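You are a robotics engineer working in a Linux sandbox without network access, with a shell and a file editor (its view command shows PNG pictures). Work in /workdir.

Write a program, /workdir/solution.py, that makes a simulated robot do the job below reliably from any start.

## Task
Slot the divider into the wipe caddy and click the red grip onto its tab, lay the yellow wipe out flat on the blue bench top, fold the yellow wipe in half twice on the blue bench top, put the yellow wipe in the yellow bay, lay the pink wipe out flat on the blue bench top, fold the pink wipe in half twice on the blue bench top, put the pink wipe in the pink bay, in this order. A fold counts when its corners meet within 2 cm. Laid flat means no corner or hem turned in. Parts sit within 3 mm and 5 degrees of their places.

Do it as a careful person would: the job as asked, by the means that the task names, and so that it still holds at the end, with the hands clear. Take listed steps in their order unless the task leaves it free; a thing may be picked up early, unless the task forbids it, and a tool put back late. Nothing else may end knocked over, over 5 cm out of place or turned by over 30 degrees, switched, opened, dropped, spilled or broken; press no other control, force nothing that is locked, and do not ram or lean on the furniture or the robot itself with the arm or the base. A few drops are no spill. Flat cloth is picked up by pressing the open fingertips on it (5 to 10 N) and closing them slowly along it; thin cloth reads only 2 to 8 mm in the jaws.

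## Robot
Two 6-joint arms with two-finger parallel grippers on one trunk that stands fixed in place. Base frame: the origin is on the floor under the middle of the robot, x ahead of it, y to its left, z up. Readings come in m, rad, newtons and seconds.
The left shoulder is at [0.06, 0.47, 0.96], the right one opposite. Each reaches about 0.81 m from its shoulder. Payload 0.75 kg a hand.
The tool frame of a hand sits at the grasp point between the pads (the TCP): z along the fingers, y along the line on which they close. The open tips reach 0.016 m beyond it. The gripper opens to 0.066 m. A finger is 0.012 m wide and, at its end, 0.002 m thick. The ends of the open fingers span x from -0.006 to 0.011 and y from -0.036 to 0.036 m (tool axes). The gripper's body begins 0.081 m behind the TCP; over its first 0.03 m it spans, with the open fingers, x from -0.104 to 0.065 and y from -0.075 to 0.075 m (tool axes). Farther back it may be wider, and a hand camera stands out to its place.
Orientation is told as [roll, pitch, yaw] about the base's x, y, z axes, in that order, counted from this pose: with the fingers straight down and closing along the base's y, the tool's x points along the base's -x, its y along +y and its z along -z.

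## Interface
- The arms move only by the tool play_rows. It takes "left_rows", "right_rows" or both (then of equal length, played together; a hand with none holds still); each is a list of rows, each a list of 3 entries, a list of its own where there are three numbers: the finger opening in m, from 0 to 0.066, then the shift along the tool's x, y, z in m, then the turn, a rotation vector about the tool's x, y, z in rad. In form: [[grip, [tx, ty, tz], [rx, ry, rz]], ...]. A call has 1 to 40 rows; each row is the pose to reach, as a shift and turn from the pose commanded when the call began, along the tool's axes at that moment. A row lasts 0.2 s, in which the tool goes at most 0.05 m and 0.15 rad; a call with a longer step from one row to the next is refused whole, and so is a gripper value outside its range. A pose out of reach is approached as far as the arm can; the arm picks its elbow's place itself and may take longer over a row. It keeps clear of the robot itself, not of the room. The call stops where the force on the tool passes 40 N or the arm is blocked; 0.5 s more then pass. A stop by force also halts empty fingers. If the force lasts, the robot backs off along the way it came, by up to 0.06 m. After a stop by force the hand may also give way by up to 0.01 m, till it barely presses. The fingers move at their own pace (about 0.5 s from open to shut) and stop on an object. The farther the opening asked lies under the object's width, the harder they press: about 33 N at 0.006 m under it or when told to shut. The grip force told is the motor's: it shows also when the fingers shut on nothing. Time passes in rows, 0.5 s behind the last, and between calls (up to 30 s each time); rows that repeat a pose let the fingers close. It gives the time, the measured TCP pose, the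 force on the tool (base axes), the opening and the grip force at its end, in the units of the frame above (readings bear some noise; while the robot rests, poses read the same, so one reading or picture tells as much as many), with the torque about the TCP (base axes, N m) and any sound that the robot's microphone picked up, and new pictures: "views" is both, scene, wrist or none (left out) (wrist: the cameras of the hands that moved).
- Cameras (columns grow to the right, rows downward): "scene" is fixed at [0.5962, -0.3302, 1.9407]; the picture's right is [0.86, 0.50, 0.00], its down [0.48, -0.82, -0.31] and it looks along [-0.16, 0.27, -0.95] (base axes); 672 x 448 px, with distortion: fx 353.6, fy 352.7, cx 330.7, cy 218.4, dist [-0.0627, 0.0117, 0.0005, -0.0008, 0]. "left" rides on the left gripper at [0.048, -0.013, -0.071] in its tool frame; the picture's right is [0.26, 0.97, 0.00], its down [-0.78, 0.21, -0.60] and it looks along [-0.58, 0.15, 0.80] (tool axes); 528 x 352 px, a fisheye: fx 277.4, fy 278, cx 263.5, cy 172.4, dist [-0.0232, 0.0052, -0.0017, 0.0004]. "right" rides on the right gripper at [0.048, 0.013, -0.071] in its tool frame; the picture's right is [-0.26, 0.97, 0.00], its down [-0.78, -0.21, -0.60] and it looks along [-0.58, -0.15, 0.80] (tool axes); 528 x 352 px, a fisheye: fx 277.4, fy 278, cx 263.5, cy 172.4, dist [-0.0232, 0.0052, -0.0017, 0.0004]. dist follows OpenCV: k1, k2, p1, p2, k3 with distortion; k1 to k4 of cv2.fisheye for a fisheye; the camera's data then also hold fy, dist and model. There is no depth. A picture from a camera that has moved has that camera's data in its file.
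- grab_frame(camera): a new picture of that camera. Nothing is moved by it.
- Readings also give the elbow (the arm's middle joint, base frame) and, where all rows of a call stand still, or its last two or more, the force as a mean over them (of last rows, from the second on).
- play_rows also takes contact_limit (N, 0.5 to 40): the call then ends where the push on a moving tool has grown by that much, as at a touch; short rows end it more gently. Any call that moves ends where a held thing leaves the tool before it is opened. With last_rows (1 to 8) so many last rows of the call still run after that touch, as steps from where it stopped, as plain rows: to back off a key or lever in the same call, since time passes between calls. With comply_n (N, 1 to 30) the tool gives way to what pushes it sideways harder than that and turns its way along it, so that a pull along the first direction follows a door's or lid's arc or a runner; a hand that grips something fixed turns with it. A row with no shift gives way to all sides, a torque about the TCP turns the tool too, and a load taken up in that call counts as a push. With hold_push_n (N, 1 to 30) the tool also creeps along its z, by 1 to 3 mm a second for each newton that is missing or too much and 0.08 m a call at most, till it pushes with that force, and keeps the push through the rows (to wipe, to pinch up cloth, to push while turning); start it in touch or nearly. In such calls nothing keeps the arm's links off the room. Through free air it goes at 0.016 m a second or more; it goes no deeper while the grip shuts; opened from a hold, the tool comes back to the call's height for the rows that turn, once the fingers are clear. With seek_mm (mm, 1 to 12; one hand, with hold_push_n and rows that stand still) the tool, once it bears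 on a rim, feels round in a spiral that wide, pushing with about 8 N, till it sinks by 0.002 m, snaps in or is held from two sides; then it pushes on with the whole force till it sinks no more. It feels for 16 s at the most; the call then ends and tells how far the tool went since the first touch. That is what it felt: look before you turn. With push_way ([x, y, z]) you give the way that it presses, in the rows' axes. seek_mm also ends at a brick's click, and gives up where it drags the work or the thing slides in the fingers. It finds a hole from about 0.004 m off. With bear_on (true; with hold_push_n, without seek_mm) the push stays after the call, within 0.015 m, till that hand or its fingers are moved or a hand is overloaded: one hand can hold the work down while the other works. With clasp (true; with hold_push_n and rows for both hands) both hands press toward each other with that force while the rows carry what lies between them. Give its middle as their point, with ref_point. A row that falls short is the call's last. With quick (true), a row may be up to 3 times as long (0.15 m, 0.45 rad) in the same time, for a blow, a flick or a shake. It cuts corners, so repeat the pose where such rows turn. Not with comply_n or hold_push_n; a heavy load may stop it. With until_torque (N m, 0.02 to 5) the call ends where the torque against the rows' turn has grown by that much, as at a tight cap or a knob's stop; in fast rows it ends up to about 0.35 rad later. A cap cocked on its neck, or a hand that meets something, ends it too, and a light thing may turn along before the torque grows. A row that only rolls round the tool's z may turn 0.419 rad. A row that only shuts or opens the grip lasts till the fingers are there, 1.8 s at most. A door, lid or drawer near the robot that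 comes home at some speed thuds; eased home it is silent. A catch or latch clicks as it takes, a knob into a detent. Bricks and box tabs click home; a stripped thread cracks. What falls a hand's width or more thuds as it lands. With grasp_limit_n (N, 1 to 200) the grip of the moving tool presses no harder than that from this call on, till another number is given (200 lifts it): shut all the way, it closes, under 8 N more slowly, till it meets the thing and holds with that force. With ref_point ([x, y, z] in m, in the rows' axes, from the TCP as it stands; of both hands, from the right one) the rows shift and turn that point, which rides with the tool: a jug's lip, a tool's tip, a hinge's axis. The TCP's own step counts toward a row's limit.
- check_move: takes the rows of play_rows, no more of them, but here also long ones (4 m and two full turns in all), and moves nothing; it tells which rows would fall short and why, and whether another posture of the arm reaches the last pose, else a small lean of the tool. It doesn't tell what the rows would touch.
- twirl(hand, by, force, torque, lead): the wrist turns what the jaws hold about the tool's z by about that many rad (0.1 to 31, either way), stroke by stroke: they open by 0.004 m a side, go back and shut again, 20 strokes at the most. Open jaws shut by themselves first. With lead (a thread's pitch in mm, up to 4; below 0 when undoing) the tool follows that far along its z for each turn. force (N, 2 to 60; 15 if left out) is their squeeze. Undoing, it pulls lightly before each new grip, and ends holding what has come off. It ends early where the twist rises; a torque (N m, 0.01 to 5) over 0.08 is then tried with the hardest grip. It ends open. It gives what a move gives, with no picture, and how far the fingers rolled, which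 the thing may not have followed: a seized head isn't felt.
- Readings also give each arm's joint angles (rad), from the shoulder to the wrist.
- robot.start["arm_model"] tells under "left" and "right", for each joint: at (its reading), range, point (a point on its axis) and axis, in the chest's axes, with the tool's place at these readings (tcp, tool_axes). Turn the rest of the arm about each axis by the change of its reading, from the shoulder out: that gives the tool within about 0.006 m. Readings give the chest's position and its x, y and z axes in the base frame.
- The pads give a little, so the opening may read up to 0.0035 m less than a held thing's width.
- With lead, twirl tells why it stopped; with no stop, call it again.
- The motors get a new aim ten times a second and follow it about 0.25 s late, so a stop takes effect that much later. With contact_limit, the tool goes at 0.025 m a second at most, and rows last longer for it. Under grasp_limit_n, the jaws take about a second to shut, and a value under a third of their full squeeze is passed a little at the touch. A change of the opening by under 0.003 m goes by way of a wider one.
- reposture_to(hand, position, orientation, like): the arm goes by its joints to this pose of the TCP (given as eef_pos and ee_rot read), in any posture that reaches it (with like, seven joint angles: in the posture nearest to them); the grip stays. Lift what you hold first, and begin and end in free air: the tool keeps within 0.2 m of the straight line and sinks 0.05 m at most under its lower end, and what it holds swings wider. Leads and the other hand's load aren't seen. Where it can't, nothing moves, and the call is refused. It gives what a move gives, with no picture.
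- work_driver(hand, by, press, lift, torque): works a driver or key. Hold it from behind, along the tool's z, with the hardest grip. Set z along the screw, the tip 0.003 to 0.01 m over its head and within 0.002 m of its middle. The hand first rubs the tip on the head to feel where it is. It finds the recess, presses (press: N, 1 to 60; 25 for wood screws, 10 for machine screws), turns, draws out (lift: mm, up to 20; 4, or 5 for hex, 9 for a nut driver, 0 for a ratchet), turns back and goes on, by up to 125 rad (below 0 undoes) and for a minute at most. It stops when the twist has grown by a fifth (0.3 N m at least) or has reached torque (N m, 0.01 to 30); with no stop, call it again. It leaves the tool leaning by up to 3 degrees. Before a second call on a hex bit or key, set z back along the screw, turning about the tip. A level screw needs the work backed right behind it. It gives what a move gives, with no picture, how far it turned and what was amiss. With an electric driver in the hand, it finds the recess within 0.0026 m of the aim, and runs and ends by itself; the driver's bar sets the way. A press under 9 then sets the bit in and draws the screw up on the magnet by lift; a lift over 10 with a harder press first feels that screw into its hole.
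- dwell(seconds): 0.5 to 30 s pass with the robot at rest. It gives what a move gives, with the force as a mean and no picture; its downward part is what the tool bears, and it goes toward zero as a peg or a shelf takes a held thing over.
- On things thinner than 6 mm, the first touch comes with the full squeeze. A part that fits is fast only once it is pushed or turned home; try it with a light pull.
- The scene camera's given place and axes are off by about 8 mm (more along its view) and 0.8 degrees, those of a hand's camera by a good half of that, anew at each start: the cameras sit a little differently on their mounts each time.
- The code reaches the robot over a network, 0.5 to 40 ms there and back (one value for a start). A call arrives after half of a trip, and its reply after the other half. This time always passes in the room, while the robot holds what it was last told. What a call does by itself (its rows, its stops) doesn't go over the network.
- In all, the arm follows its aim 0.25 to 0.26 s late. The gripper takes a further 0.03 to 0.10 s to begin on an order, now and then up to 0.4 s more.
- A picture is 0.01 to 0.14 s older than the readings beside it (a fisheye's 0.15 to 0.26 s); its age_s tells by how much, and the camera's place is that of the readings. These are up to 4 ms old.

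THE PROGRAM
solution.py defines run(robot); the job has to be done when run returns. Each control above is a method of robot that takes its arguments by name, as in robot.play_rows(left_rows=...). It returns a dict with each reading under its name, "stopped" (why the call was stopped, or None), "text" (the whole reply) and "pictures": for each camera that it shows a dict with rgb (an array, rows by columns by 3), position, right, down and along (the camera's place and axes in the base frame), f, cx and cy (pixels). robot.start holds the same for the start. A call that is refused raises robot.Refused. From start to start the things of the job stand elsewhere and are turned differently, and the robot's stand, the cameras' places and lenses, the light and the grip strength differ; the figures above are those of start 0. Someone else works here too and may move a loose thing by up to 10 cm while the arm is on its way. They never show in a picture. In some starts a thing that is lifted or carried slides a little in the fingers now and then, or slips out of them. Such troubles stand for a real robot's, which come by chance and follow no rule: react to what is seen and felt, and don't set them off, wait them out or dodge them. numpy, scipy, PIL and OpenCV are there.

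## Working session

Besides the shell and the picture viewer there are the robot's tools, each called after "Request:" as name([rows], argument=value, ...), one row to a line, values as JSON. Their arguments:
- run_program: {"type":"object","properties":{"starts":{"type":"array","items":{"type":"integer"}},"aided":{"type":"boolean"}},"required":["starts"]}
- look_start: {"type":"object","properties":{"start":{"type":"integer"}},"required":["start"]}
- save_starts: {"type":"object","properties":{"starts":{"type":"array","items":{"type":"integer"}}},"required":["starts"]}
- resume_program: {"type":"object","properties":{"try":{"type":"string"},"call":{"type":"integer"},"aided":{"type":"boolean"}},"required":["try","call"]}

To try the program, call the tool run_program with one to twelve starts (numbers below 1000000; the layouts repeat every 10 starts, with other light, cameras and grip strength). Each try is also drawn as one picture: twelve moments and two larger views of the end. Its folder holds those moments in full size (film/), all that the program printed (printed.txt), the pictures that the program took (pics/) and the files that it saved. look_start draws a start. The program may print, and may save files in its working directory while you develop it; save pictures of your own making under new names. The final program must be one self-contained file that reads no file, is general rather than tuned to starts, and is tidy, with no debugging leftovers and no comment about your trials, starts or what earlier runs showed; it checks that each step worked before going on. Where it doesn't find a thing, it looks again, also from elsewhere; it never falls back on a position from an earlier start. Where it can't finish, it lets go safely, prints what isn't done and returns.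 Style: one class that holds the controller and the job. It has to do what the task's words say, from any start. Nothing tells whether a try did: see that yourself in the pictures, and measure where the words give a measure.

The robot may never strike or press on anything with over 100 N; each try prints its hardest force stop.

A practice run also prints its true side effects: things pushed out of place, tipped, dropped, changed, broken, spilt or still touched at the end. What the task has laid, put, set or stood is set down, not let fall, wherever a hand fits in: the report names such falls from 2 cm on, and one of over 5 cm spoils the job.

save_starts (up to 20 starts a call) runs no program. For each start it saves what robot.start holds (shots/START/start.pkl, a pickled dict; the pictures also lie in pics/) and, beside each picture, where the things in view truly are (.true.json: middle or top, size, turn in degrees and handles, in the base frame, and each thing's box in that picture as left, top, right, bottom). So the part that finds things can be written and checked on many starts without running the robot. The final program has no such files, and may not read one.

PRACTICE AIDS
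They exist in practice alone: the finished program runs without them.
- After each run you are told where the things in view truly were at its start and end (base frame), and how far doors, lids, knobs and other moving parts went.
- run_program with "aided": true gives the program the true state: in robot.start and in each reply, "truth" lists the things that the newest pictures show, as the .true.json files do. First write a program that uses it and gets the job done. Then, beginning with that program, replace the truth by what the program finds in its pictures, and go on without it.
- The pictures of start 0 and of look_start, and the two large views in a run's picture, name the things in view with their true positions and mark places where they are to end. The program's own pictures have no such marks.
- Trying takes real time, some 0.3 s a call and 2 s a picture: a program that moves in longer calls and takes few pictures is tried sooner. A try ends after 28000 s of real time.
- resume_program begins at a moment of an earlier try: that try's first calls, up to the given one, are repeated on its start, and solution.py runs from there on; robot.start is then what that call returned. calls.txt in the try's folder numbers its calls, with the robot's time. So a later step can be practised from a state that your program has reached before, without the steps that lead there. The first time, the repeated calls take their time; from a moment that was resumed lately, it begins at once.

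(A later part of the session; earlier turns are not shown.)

View /workdir/v/m.png

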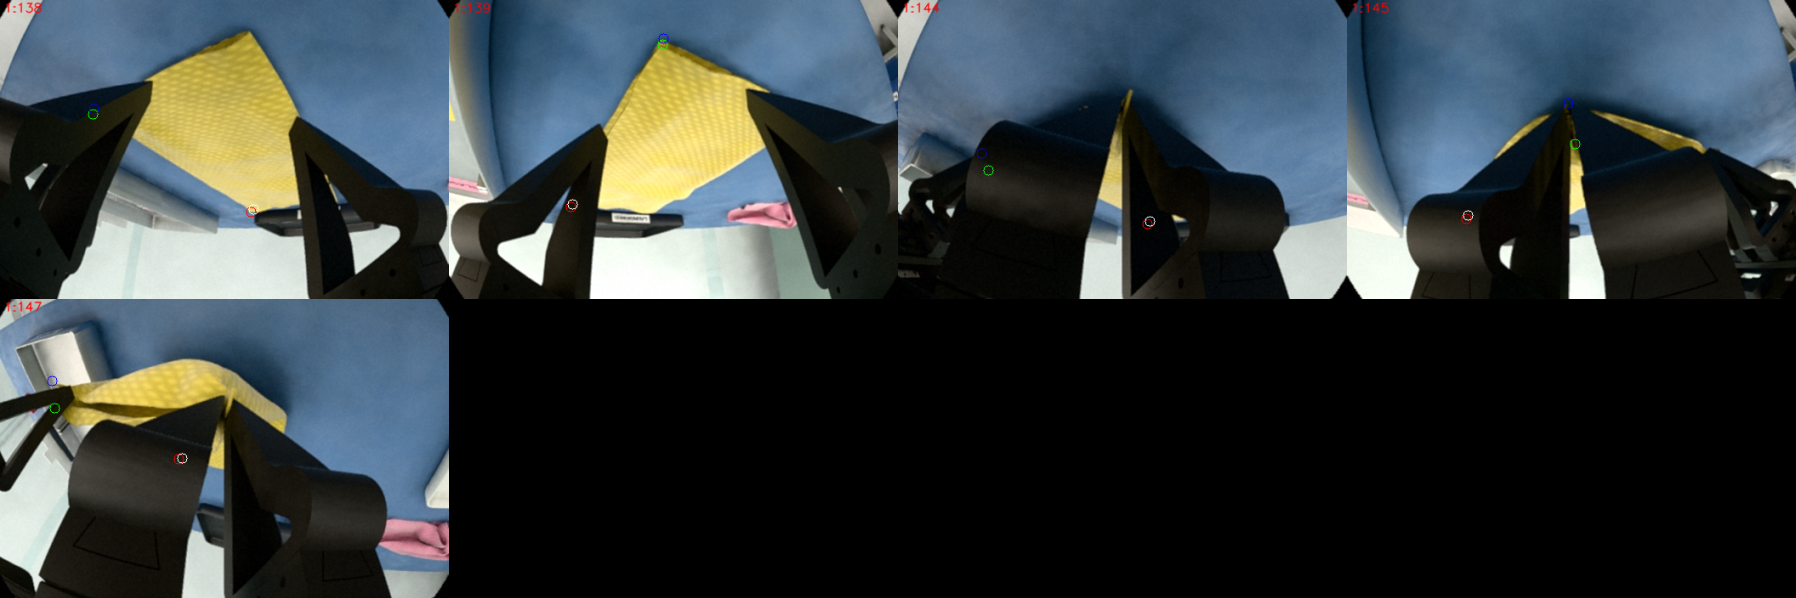

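```bash
cd /workdir; cat b.sh; wc -l dev/*.py; cat dev/const.py dev/geo.py
```

```text
#!/bin/bash
cd /workdir; ./build.sh core.py parts.py trays.py cloth.py spread.py fold.py "$@" harness.py dbg.py
    31 dev/base.py
   134 dev/cloth.py
    73 dev/cloth_old.py
    79 dev/const.py
   402 dev/core.py
    60 dev/dbg.py
    56 dev/exp1.py
   123 dev/exp10.py
    82 dev/exp11.py
    50 dev/exp2.py
    25 dev/exp3.py
    34 dev/exp4.py
    25 dev/exp5.py
     9 dev/exp6.py
     8 dev/exp7.py
    38 dev/exp8.py
    31 dev/exp9.py
   118 dev/expb.py
    62 dev/expf.py
    21 dev/expp.py
   281 dev/expt.py
    79 dev/fold.py
   109 dev/geo.py
    93 dev/harness.py
    20 dev/multi.py
     6 dev/off.py
   135 dev/parts.py
     7 dev/pl.py
    73 dev/pvis.py
    49 dev/shape.py
    23 dev/sheet.py
    32 dev/show.py
   195 dev/spread.py
   156 dev/spread_old.py
    38 dev/t_cam.py
    12 dev/t_err.py
    28 dev/t_err2.py
    20 dev/t_err3.py
    27 dev/t_err4.py
    15 dev/t_far.py
    39 dev/t_finger.py
    17 dev/t_k.py
    20 dev/t_lag.py
    14 dev/t_span.py
    21 dev/t_tray.py
    18 dev/tools.py
   109 dev/trays.py
   310 dev/vis.py
  3407 total
"""Fits a divider and its grip into a wipe caddy, then spreads, folds and stows two wipes.

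The arms first calibrate themselves on the bench and the caddy. From then on all poses are
true poses in the base frame, in metres and radians.
"""
from contextlib import suppress
from itertools import product
from types import SimpleNamespace

import cv2
import numpy as np
from scipy import ndimage
from scipy.optimize import least_squares
from scipy.spatial import KDTree
from scipy.spatial.transform import Rotation

HANDS = ("left", "right")
SIDE = {"left": 1, "right": -1}
OTHER = {"left": "right", "right": "left"}
TRIES = 4
UP = np.array([0.0, 0.0, 1.0])
DOWN = np.diag([-1.0, 1.0, -1.0])

# The arms. Joints: base, shoulder, elbow, forearm roll, wrist, tool roll.
REACH_MARGIN = 0.02
SAG = np.array([0.0, 0.015, 0.010, 0.0, 0.001, 0.0])
STICTION = np.array([0.003, 0.009, 0.008, 0.0015, 0.002, 0.004])
STIFFNESS = np.array([250.0, 250.0, 250.0, 80.0, 80.0, 50.0])
OPEN = 0.066
TIP = 0.016
FINGER_MIDDLE = 0.0027
PAD_MIDDLE = np.array([0.0015, 0.0, -0.007])
# Straight edges of a finger (tool axes, y from its pad): one end, the other end, the way out.
FINGER_EDGES = np.array([[[-0.0021, 0.0, TIP], [-0.0146, 0.0034, -0.019], [-1, -1, 0]],
                         [[0.0075, 0.0, TIP], [-0.0021, 0.0, TIP], [0, -1, 1]],
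                         [[0.0075, 0.0022, TIP], [0.0116, 0.0108, -0.004], [1, 1, 0]]])
# Balls that cover a gripper (tool axes): x, y, z and radius.
HAND_BALLS = np.array([[0.002, -0.01, 0.0, 0.011], [0.002, 0.01, 0.0, 0.011], [0, -0.015, -0.024, 0.018],
                       [0, 0.015, -0.024, 0.018], [0, -0.03, -0.055, 0.025], [0, 0.03, -0.055, 0.025],
                       [0, -0.05, -0.09, 0.032], [0, 0.05, -0.09, 0.032], [-0.08, 0, -0.105, 0.034],
                       [0.042, 0, -0.085, 0.034], [0, 0, -0.145, 0.045], [0, 0, -0.2, 0.045]])
PLATFORM_X, PLATFORM_Z = 0.16, 0.83
NEAREST = 0.28

# The things. The caddy's own x runs from the yellow bay to the pink one.
BENCH_Z = 0.74
BENCH_SIZE = (0.59, 1.29)
CADDY_SIZE = (0.40, 0.20)
CADDY_FLOOR = BENCH_Z + 0.004
CADDY_RIM = BENCH_Z + 0.04
LABEL_SIZE = (0.05, 0.13)
LABEL_X = {"yellow": -0.07, "pink": 0.13}
BAY_X = {"yellow": -0.10, "pink": 0.10}
REST_SIZE = (0.12, 0.044)
REST_SEAT = BENCH_Z + 0.006
GRIP_SIZE = (0.05, 0.018, 0.022)
DIVIDER_HEIGHT, TAB_HEIGHT = 0.048, 0.018
# The boxes of the two parts: middle and size, from the middle of the part's lower side.
DIVIDER = np.array([[[0, 0, DIVIDER_HEIGHT / 2], [0.192, 0.004, DIVIDER_HEIGHT]],
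                    [[0, 0, DIVIDER_HEIGHT + TAB_HEIGHT / 2], [0.036, 0.004, TAB_HEIGHT]]])
GRIP = np.array([[[0, 0, GRIP_SIZE[2] / 2], GRIP_SIZE]])
GRIP_SEAT = CADDY_FLOOR + 0.052
GRIP_TOP = GRIP_SEAT + GRIP_SIZE[2]
TRAY_SIZE = (0.24, 0.19)
TRAY_RIM = BENCH_Z + 0.025
OVERHANG = 0.008
WIPE = 0.29
WIPE_THICKNESS = 0.0022
PINCH_PUSH = 7.0
# Pinches across a border: how far the fingertips stand inside and outside it, and the step between them.
HEM = (0.025, 0.008, 0.002)
SPINE = (0.025, 0.012, 0.0045)
# The way of the fingertips that draw a hanging strip over a tray's rim: how far past the rim, and how high.
COMB = ((-0.08, 0.16), (-0.04, 0.133), (0.02, 0.12), (0.06, 0.11), (0.10, 0.08), (0.14, 0.045), (0.19, 0.035))

# The level map onto which pictures are drawn: its corner, its cells and their size.
MAP_CORNER = np.array([0.05, -0.80])
MAP_SHAPE = (450, 850)
CELL = 0.002


# ---------------------------------------------------------------- geometry

def unit(v):
    v = np.asarray(v, float)
    return v / max(np.linalg.norm(v), 1e-12)


def wrap(angle, period=2 * np.pi):
    return (angle + period / 2) % period - period / 2


def heading(v):
    return float(np.arctan2(v[1], v[0]))


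def way(angle):
    return np.array([np.cos(angle), np.sin(angle), 0.0])


def at(xy, z):
    return np.array([xy[0], xy[1], z], float)


def between(rows, steps):
    """Rows of a table at fractional indices."""
    return np.stack([np.interp(steps, np.arange(len(rows)), column) for column in np.transpose(rows)], -1)


def turn(vector):
    return cv2.Rodrigues(np.asarray(vector, float))[0]


def turn_of(matrix):
    return Rotation.from_matrix(matrix).as_rotvec()


def rot_z(a):
    c, s = np.cos(a), np.sin(a)
    return np.array([[c, -s, 0], [s, c, 0], [0, 0, 1.0]])


def rot_y(a):
    c, s = np.cos(a), np.sin(a)
    return np.array([[c, 0, s], [0, 1.0, 0], [-s, 0, c]])


def attitude(yaw, lean=0.0, toward=None):
    """Tool axes: turned by yaw, the fingertips leaning from straight down toward a heading."""
    toward = yaw if toward is None else toward
    return turn(lean * way(toward - np.pi / 2)) @ rot_z(yaw) @ DOWN


def from_rpy(angles):
    return Rotation.from_euler("xyz", angles).as_matrix() @ DOWN


def to_rpy(axes):
    return Rotation.from_matrix(axes @ DOWN).as_euler("xyz")


def camera_of(picture):
    """A picture's place and axes (columns: right, down, along)."""
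    axes = np.column_stack([picture["right"], picture["down"], picture["along"]])
    u, _, vt = np.linalg.svd(axes)
    return np.array(picture["position"], float), u @ vt


def to_pixels(lens, local):
    """Pixels of points that are given in the camera's own axes."""
    local = np.asarray(local, float)
    x, y, z = local[..., 0], local[..., 1], local[..., 2]
    k = lens["dist"]
    if lens["model"] == "fisheye":
        r = np.hypot(x, y) + 1e-12
        t = np.arctan2(r, z)
        t2 = np.minimum(t * t, 2.5)
        scale = t * (1 + t2 * (k[0] + t2 * (k[1] + t2 * (k[2] + t2 * k[3])))) / r
        u, v = x * scale, y * scale
    else:
        z = np.maximum(z, 1e-6)
        x, y = x / z, y / z
        r2 = np.minimum(x * x + y * y, 2.5)
        scale = 1 + r2 * (k[0] + r2 * (k[1] + r2 * k[4]))
        u = x * scale + 2 * k[2] * x * y + k[3] * (r2 + 2 * x * x)
        v = y * scale + k[2] * (r2 + 2 * y * y) + 2 * k[3] * x * y
    return np.stack([lens["f"] * u + lens["cx"], lens["fy"] * v + lens["cy"]], -1)


def to_rays(lens, pixels):
    """Unit rays of pixels, in the camera's own axes."""
    pixels = np.asarray(pixels, float)
    flat = pixels.reshape(-1, 2)
    k = np.asarray(lens["dist"], float)
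    if lens["model"] == "fisheye":
        xy = (flat - [lens["cx"], lens["cy"]]) / [lens["f"], lens["fy"]]
        r = np.linalg.norm(xy, axis=1) + 1e-12
        t = r.copy()
        for _ in range(6):
            t2 = t * t
            t = r / (1 + t2 * (k[0] + t2 * (k[1] + t2 * (k[2] + t2 * k[3]))))
        rays = np.column_stack([xy * (np.sin(t) / r)[:, None], np.cos(t)])
    else:
        matrix = np.array([[lens["f"], 0, lens["cx"]], [0, lens["fy"], lens["cy"]], [0, 0, 1.0]])
        xy = cv2.undistortPoints(flat[:, None], matrix, k)[:, 0] if len(flat) else flat
        rays = np.column_stack([xy, np.ones(len(xy))])
        rays /= np.linalg.norm(rays, axis=1, keepdims=True)
    return rays.reshape(pixels.shape[:-1] + (3,))
```

```bash
cd /workdir; cat dev/core.py
```

```text
class WipeJob:
    """The controller of both arms, and the job."""

    def __init__(self, robot):
        self.robot = robot
        self.reply = start = robot.start
        points = {hand: np.array(start["arm_model"][hand]["point"]) for hand in HANDS}
        self.shoulder = {hand: start["chest position"] + points[hand][1] for hand in HANDS}
        chain = np.vstack([points["left"][[1, 3, 5]], start["arm_model"]["left"]["tcp"]])
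        self.links = np.linalg.norm(np.diff(chain, axis=0), axis=1)
        self.offset = {hand: np.zeros(6) for hand in HANDS}
        self.lag = {hand: SAG.copy() for hand in HANDS}
        self.goal = {hand: self.read_joints(hand) for hand in HANDS}
        self.grip = {hand: OPEN for hand in HANDS}
        self.push = {hand: 0.0 for hand in HANDS}
        self.mount = {}
        for hand in HANDS:
            position, axes = self.read_pose(hand)
            place, camera = camera_of(start["pictures"][hand])
            self.mount[hand] = axes.T @ (place - position), axes.T @ camera
        self.scene_pose = camera_of(start["pictures"]["scene"])
        self.caddy = self.bench = self.tab = self.wall = self.site = self.colour = None
        self.trays, self.homes, self.inward = {}, {}, {}
        self.snapped = False

    # ------------------------------------------------------------ kinematics

    def joints(self, hand, position, axes):
        """Joint angles for a tool pose; a pose out of reach gives the nearest that is not."""
        upper, fore, tool = self.links
        wrist = position - tool * axes[:, 2] - self.shoulder[hand]
        span = min(np.linalg.norm(wrist), upper + fore - 0.003)
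        slope = np.arctan2(np.hypot(wrist[0], wrist[1]), wrist[2])
        lift = slope - np.arccos((upper ** 2 + span ** 2 - fore ** 2) / (2 * upper * span))
        forearm = slope + np.arccos((fore ** 2 + span ** 2 - upper ** 2) / (2 * fore * span))
        m = (rot_z(heading(wrist)) @ rot_y(forearm)).T @ axes
        roll = wrap(np.arctan2(m[1, 2], m[0, 2]), np.pi) if abs(m[1, 2]) > 1e-9 else 0.0
        m = rot_z(-roll) @ m
        return np.array([heading(wrist), lift, forearm - lift, roll, np.arctan2(m[0, 2], m[2, 2]),
                         np.arctan2(m[1, 0], m[1, 1])])

    def forward(self, hand, q):
        upper, fore, tool = self.links
        forearm = rot_z(q[0]) @ rot_y(q[1] + q[2])
        axes = forearm @ rot_z(q[3]) @ rot_y(q[4]) @ rot_z(q[5])
        elbow = self.shoulder[hand] + upper * (rot_z(q[0]) @ rot_y(q[1]))[:, 2]
        return elbow + fore * forearm[:, 2] + tool * axes[:, 2], axes

    def reaches(self, hand, position, axes, margin=REACH_MARGIN):
        span = np.linalg.norm(position - self.links[2] * axes[:, 2] - self.shoulder[hand])
        if not 0.14 < span < self.links[0] + self.links[1] - margin:
            return False
        q = self.joints(hand, position, axes)
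        return -1.5 < q[1] < 1.33 and abs(q[3]) < min(1.45, 0.01 + 4 * abs(q[4])) and -1.7 < q[4] < 2.05 and abs(q[5]) < 2.9

    def read_pose(self, hand):
        return np.array(self.reply[hand + "_eef_pos"]), from_rpy(self.reply[hand + "_ee_rot"])

    def read_joints(self, hand):
        q = self.joints(hand, *self.read_pose(hand))
        wrist = np.array(self.reply[hand + "_joint angles"][4:]) * [-SIDE[hand], 1, -SIDE[hand]]
        return q if np.abs(q[3:] - wrist).max() < 0.01 else np.r_[q[:3], wrist]

    def pose(self, hand):
        """Where the tool truly is."""
        return self.forward(hand, self.read_joints(hand) + self.offset[hand])

    def target(self, hand):
        """Where the tool was last sent."""
        return self.forward(hand, self.goal[hand])

    def levers(self, hand, q):
        """How fast each joint raises the tool."""
        return np.array([self.forward(hand, q + step)[0][2] - self.forward(hand, q)[0][2] for step in 1e-5 * np.eye(6)]) / 1e-5

    def command(self, hand, state):
        """The pose to command for a state: the joints' goal, their lag and a downward push."""
        goal, lag, push = state[:6], state[6:12], state[12]
        strain = -push * self.levers(hand, goal) / STIFFNESS if push else 0.0
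        return self.forward(hand, goal - self.offset[hand] - lag + strain)

    def aim(self, hand):
        """The pose that the robot holds as commanded."""
        return self.command(hand, np.r_[self.goal[hand], self.lag[hand], self.push[hand]])

    def opening(self, hand):
        return self.reply[hand + "_opening"]

    def bearing(self, hand, point):
        return heading(point - self.shoulder[hand])

    def tip(self, hand):
        """Where the fingertips were last sent."""
        position, axes = self.target(hand)
        return position + TIP * axes[:, 2]

    def yaw(self, hand):
        """The tool's turn about the upright, were it not leaning."""
        axes = self.target(hand)[1]
        tilt = np.cross(axes[:, 2], -UP)
        return heading(turn(unit(tilt) * np.arccos(np.clip(-axes[2, 2], -1, 1))) @ -axes[:, 0])

    def stance(self, hand, tip, yaw, level=False, least=0.0, tilt=np.eye(3)):
        """The most upright pose with the fingertips at a point, or None; level keeps both equally high, but for tilt."""
        toward = self.bearing(hand, tip)
        if level:
            toward = yaw + np.pi * (np.cos(yaw - toward) < 0)
        for lean in np.arange(least, 0.85 if level else 1.6, 0.02):
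            axes = tilt @ attitude(yaw, lean, toward)
            if self.reaches(hand, tip - TIP * axes[:, 2], axes):
                return tip - TIP * axes[:, 2], axes
        return None

    def balls(self, hand, pose):
        """Middles and radii of balls that cover the gripper and the forearm."""
        q = self.joints(hand, *pose)
        forearm = (rot_z(q[0]) @ rot_y(q[1] + q[2]))[:, 2]
        middles = pose[0] + HAND_BALLS[:, :3] @ pose[1].T
        return np.vstack([middles, middles[-1] - np.outer([0.06, 0.12, 0.18], forearm)]), np.r_[HAND_BALLS[:, 3], [0.04] * 3]

    def boxes(self, but=None):
        """What stands in the hands' way: x, y and heading, size and top of each."""
        trays = [(pose, TRAY_SIZE, TRAY_RIM) for shade, pose in self.trays.items() if shade != but]
        return [(np.array([PLATFORM_X - 1, 0, 0]), (2, 2), PLATFORM_Z), (self.caddy, CADDY_SIZE, CADDY_RIM),
                (self.caddy, (GRIP_SIZE[1], GRIP_SIZE[0]), GRIP_TOP)] + trays

    def clearance(self, poses, but=None):
        """How much room there is between the two arms, and between them and the things round them."""
        balls = [self.balls(hand, pose) for hand, pose in poses.items()]
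        middles, radii = map(np.concatenate, zip(*balls))
        room = min(np.min(np.hypot(outside(pose, size, middles), np.maximum(middles[:, 2] - top, 0)) - radii)
                   for pose, size, top in self.boxes(but))
        if len(balls) == 2:
            (a, ra), (b, rb) = balls
            room = min(room, np.min(np.linalg.norm(a[:, None] - b, axis=2) - ra[:, None] - rb))
        return room

    # ------------------------------------------------------------ moving

    def lag_for(self, lag, motion):
        """The lag of the soft joints after they have been driven the given way."""
        low, high = SAG - STICTION, SAG + STICTION
        return np.where(motion > 0.0007, np.clip(lag, low - 0.012, low),
                        np.where(motion < -0.0007, np.clip(lag, high, high + 0.012), lag))

    def play(self, paths, grips=None, pushes=None, hold=0, **options):
        """Runs the hands through equally long lists of joint angles. Gives why it stopped, or None.

        grips and pushes give a hand's opening and downward force, for all rows or for each."""
        count = len(next(iter(paths.values())))
        states = {}
        for hand, path in paths.items():
            openings = np.broadcast_to((grips or {}).get(hand, self.grip[hand]), count)
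            forces = np.broadcast_to((pushes or {}).get(hand, 0.0), count)
            states[hand] = [np.r_[self.goal[hand], self.lag[hand], self.push[hand], self.grip[hand]]]
            for goal, force, opening in zip(path, forces, openings):
                last = states[hand][-1]
                states[hand].append(np.r_[goal, self.lag_for(last[6:12], goal - last[:6]), force, opening])
        steps = [0.0]
        for k in range(count):
            ends = [[self.command(hand, states[hand][k + i]) for i in (0, 1)] for hand in paths]
            parts = int(max(max(np.linalg.norm(b[0] - a[0]) / 0.046, np.linalg.norm(turn_of(a[1].T @ b[1])) / 0.14)
                            for a, b in ends)) + 1
            steps += [k + (i + 1) / parts for i in range(parts)]
        steps += [count] * hold
        for first in range(0, len(steps) - 1, 40):
            part = steps[first:first + 41]
            for hand in paths:
                origin, axes = self.aim(hand)
                rows = options[hand + "_rows"] = []
                for state in between(states[hand], part[1:]):
                    position, turned = self.command(hand, state)
                    rows.append([float(state[13]), (axes.T @ (position - origin)).tolist(),
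                                 turn_of(axes.T @ turned).tolist()])
            self.reply = self.robot.play_rows(**options)
            self.snapped |= "snap" in self.reply["text"]
            for hand in paths:
                self.take_up(hand, between(states[hand], np.linspace(part[0], part[-1], 200)))
            if self.reply["stopped"]:
                break
        return self.reply["stopped"]

    def take_up(self, hand, states):
        """Notes which command stands after a call that was to run through these states."""
        stopped, state = self.reply["stopped"], states[-1]
        if stopped:
            here = self.read_pose(hand)[0]
            state = min(states, key=lambda state: np.linalg.norm(self.command(hand, state)[0] - here))
            if "row's line" not in stopped:
                state = np.r_[self.read_joints(hand) + self.offset[hand], np.zeros(7), state[13]]
        elif hand + " hand out of reach" in self.reply["text"] \
                and np.linalg.norm(self.pose(hand)[0] - self.forward(hand, state[:6])[0]) > 0.008:
            state = np.r_[self.read_joints(hand) + self.offset[hand], state[6:]]
        self.goal[hand], self.lag[hand], self.push[hand], self.grip[hand] = state[:6], state[6:12], state[12], state[13]

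    def glide(self, routes, speed=0.17, **options):
        """Moves the hands together along straight lines through equally long lists of poses."""
        poses = {hand: [self.target(hand)] + list(route) for hand, route in routes.items()}
        paths = {hand: [] for hand in routes}
        for leg in range(len(next(iter(routes.values())))):
            legs = {hand: (p[leg], p[leg + 1][0] - p[leg][0], turn_of(p[leg][1].T @ p[leg + 1][1]))
                    for hand, p in poses.items()}
            count = int(np.ceil(max(max(np.linalg.norm(shift) / (0.2 * speed), np.linalg.norm(spin) / 0.11, 1)
                                    for _, shift, spin in legs.values()) - 0.01))
            for hand, ((position, axes), shift, spin) in legs.items():
                paths[hand] += [self.joints(hand, position + shift * t, axes @ turn(spin * t))
                                for t in np.arange(1, count + 1) / count]
        return self.play(paths, **options)

    def move(self, hand, position, axes=None, grip=None, **options):
        axes = self.target(hand)[1] if axes is None else axes
        grips = None if grip is None else {hand: grip}
        return self.glide({hand: [(np.asarray(position, float), axes)]}, grips=grips, **options)

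    def shift(self, hand, by, **options):
        return self.move(hand, self.target(hand)[0] + by, **options)

    def swing(self, poses, floor=None, **options):
        """Moves the hands to their poses by their joints; between its ends the way stays above floor."""
        def raised(hand, q, lowest):
            position, axes = self.forward(hand, q)
            arm = self.joints(hand, at(position, max(position[2], lowest)), axes)[:3]
            return np.r_[arm, q[3], q[4] + (q[1:3] - arm[1:3]).sum() * np.cos(q[3]), q[5]]

        ends = {hand: (self.goal[hand], self.joints(hand, *pose)) for hand, pose in poses.items()}
        count = int(max(np.abs((b - a) / [0.06, 0.08, 0.08, 0.12, 0.12, 0.12]).max() for a, b in ends.values())) + 1
        paths = {}
        for hand, (a, b) in ends.items():
            lowest = min(self.target(hand)[0][2], poses[hand][0][2]) if floor is None else floor
            paths[hand] = [raised(hand, q, lowest) for q in np.linspace(a, b, count + 1)] + [b]
        return self.play(paths, **options)

    def carry(self, routes, speed=0.15, lean=0.0, **options):
        """Takes the fingertips together through equally long lists of (x, y, z, yaw), leaning as needed."""
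        marks = {hand: np.vstack([np.r_[self.tip(hand), self.yaw(hand)], route]) for hand, route in routes.items()}
        for hand, table in marks.items():
            bearings = np.array([self.bearing(hand, mark[:3]) for mark in table])
            table[:, 3] = bearings + wrap(table[:, 3] - bearings)
        legs = np.max([np.maximum(np.linalg.norm(np.diff(table[:, :3], axis=0), axis=1) / (0.2 * speed),
                                  np.abs(np.diff(table[:, 3])) / 0.12) for table in marks.values()], 0)
        counts = np.maximum(np.ceil(legs - 0.01), 1)
        steps = np.concatenate([k + np.arange(1, count + 1) / count for k, count in enumerate(counts)])
        paths = {}
        for hand, table in marks.items():
            poses = [self.stance(hand, mark[:3], mark[3], least=lean) for mark in between(table, np.r_[0, steps])]
            if any(pose is None for pose in poses):
                raise RuntimeError("the %s hand cannot reach" % hand)
            rest = turn_of(self.target(hand)[1] @ poses[0][1].T)
            paths[hand] = []
            for k, (position, axes) in enumerate(poses[1:]):
                eased = turn(rest * max(0, 1 - (k + 1) / 10)) @ axes
                paths[hand].append(self.joints(hand, position + TIP * (axes - eased)[:, 2], eased))
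        if self.play(paths, **options):
            raise RuntimeError("the move was stopped")

    def set_grip(self, grips, rows=1, hold=0, **options):
        """Takes the fingers evenly to these openings, over so many rows."""
        return self.play({hand: [self.goal[hand]] * rows for hand in grips}, hold=hold, grips={
            hand: np.linspace(self.grip[hand], end, rows + 1)[1:] for hand, end in grips.items()},
            pushes=dict(self.push), **options)

    def anchor(self, hand):
        """Makes the robot's command equal to the tracked one again; only in free air."""
        position, axes = self.aim(hand)
        try:
            self.reply = self.robot.reposture_to(hand=hand, position=position.tolist(), orientation=to_rpy(axes).tolist())
        except self.robot.Refused:
            self.goal[hand] = self.read_joints(hand) + self.offset[hand]

    def park(self, hands=HANDS, aside=0.0):
        """Takes the hands out of the scene camera's way."""
        poses = {hand: (self.shoulder[hand] + [0.19 - aside / 2, (0.08 + aside) * SIDE[hand], 0.08], attitude(0.4 * SIDE[hand]))
                 for hand in hands}
        poses = {hand: pose for hand, pose in poses.items() if np.linalg.norm(pose[0] - self.target(hand)[0]) > 0.02}
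        if poses:
            self.swing(poses)

    # ------------------------------------------------------------ looking

    def look(self, camera):
        """A new view with the calibrated pose of its camera; a hand should have come to rest."""
        view = make_view(self.robot.grab_frame(camera=camera)["pictures"][camera])
        if camera == "scene":
            view.place, view.axes = self.scene_pose
        else:
            view.joints = self.read_joints(camera)
            view.place, view.axes = self.camera_pose(camera, view.joints, self.offset[camera], self.mount[camera])
        return view

    def camera_pose(self, hand, q, offset, mount):
        position, axes = self.forward(hand, q + offset)
        return position + axes @ mount[0], axes @ mount[1]

    def fit_caddy(self, view, caddy):
        """The caddy's pose fitted to its edges in a view, or None where too few of them are seen."""
        for reach, scale in ((9, 3), (4, 1)):
            edges = furniture_edges(view, caddy, self.bench, reach, bench_too=False)
            if len(edges[0]) < 25:
                return None
            fit = least_squares(lambda pose: furniture_misfit(view, view.place, view.axes, pose, self.bench, edges),
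                                caddy, x_scale=[1, 1, 5], loss="cauchy", f_scale=scale, max_nfev=12)
            caddy = fit.x
        log('fit_caddy', len(edges[0]), np.sum(np.abs(fit.fun) < 1), (1000 * (caddy - self.caddy)).round(1))  # dev
        return caddy if np.sum(np.abs(fit.fun) < 1) > max(20, 0.5 * len(fit.fun)) else None

    def overview(self, known=None):
        """A scene picture with both arms out of the way, and the caddy's pose in it.

        Once wipes cover its labels, the caddy is looked for round its known pose."""
        for attempt in range(TRIES):
            self.park(aside=0.05 * attempt)
            view = self.look("scene")
            caddy = find_caddy(view)
            if known is not None:
                fitted = self.fit_caddy(view, follow_caddy(view, known, self.bench) if caddy is None else caddy)
                caddy = caddy if fitted is None else fitted
            if caddy is not None:
                return view, caddy
        raise RuntimeError("the caddy was not found")

    def survey(self):
        """Takes an overview and notes the caddy's place if it has been moved."""
        view, caddy = self.overview(self.caddy)
        if apart(caddy, self.caddy) > 0.003:
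            self.caddy = caddy
        return view

    def calibration_poses(self, hand):
        """Varied poses from which a hand sees the labels and the edges of the bench."""
        if hand == "right":
            spots = [(-0.10, 0.0, 0.21, 0.0, 0.0), (-0.02, -0.08, 0.15, 1.3, 0.0), (-0.14, -0.04, 0.12, 0.3, 0.3),
                     (-0.03, 0.08, 0.15, -1.3, 0.1), (-0.10, 0.22, 0.17, -0.7, 0.5)]
        else:
            spots = [(-0.10, 0.25, 0.21, -0.9, 0.2), (-0.13, 0.16, 0.14, -0.4, 0.5), (0.02, 0.30, 0.15, -1.7, 0.3),
                     (-0.12, 0.42, 0.24, -1.1, 0.0)]
        for x, y, height, yaw, lean in spots:
            position = placed(self.caddy, [x, y, BENCH_Z + height])
            for more in np.arange(0, 0.8, 0.05):
                axes = attitude(self.caddy[2] + yaw, lean + more, self.bearing(hand, position))
                if self.reaches(hand, position, axes, 0.02):
                    yield position, axes
                    break

    def calibrate(self):
        """Fits the joint offsets, the cameras' mounts and the furniture's place to pictures of it.

        Gives whether the caddy has stood still meanwhile."""
        scene, self.caddy = self.overview()
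        self.bench = find_bench(scene)
        first = dict(self.mount), self.scene_pose, np.r_[self.caddy, self.bench]
        arm_spread = [0.03, 0.012, 0.012, 0.08, 0.04, 0.06] + [0.004] * 3 + [0.008] * 3
        spread = np.array(arm_spread * 2 + [0.008] * 3 + [0.012] * 3 + [0.05] * 6)
        shots = [("scene", scene)]

        def unpack(x):
            arms = {hand: (part[:6], (first[0][hand][0] + part[6:9], turn(part[9:]) @ first[0][hand][1]))
                    for hand, part in zip(HANDS, (x[:12], x[12:24]))}
            return arms, (first[1][0] + x[24:27], turn(x[27:30]) @ first[1][1]), first[2] + x[30:]

        def misfit(x, scale):
            arms, scene_pose, furniture = unpack(x)
            errors = []
            for camera, view in shots:
                pose = scene_pose if camera == "scene" else self.camera_pose(camera, view.joints, *arms[camera])
                errors.append(furniture_misfit(view, *pose, furniture[:3], furniture[3:], view.edges)
                              * (3 if camera == "scene" else 1))
                if camera != "scene":
                    (place, axes), (seen, points, alongs) = arms[camera][1], view.fingers
                    errors.append(line_misfit(view, place, seen @ axes.T, points, alongs))
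            errors = np.concatenate(errors) / scale
            return np.r_[0.3 * np.sign(errors) * np.sqrt(np.log1p(errors ** 2)), x / spread]

        def refit(x, views, rounds):
            for reach, scale in rounds:
                for camera, view in views:
                    view.edges = furniture_edges(view, self.caddy, self.bench, reach)
                    if camera != "scene":
                        view.fingers = finger_edges(view, self.mount[camera], 18 if reach > 10 else reach)
                x = least_squares(misfit, x, args=(scale,), x_scale=spread, max_nfev=6).x
                arms, self.scene_pose, furniture = unpack(x)
                self.caddy, self.bench = furniture[:3], furniture[3:]
                for hand in HANDS:
                    self.goal[hand] = self.goal[hand] + arms[hand][0] - self.offset[hand]
                    self.offset[hand], self.mount[hand] = arms[hand]
                for camera, view in shots:
                    view.place, view.axes = self.scene_pose if camera == "scene" \
                        else self.camera_pose(camera, view.joints, *arms[camera])
            return x

        x = refit(np.zeros(36), shots, ((6, 6), (3, 2)))
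        for hand in HANDS[::-1]:
            for pose in self.calibration_poses(hand):
                self.swing({hand: pose}, hold=2)
                view = self.look(hand)
                view.axes = view.axes @ best_turn(view, self.caddy, self.bench)
                shots.append((hand, view))
                x = refit(x, shots[-1:], ((14, 4), (5, 1.5)))
            self.park([hand])
        refit(x, shots, ((5, 1.5), (3, 1.0)))
        return apart(find_caddy(scene), self.overview()[1]) < 0.006
```

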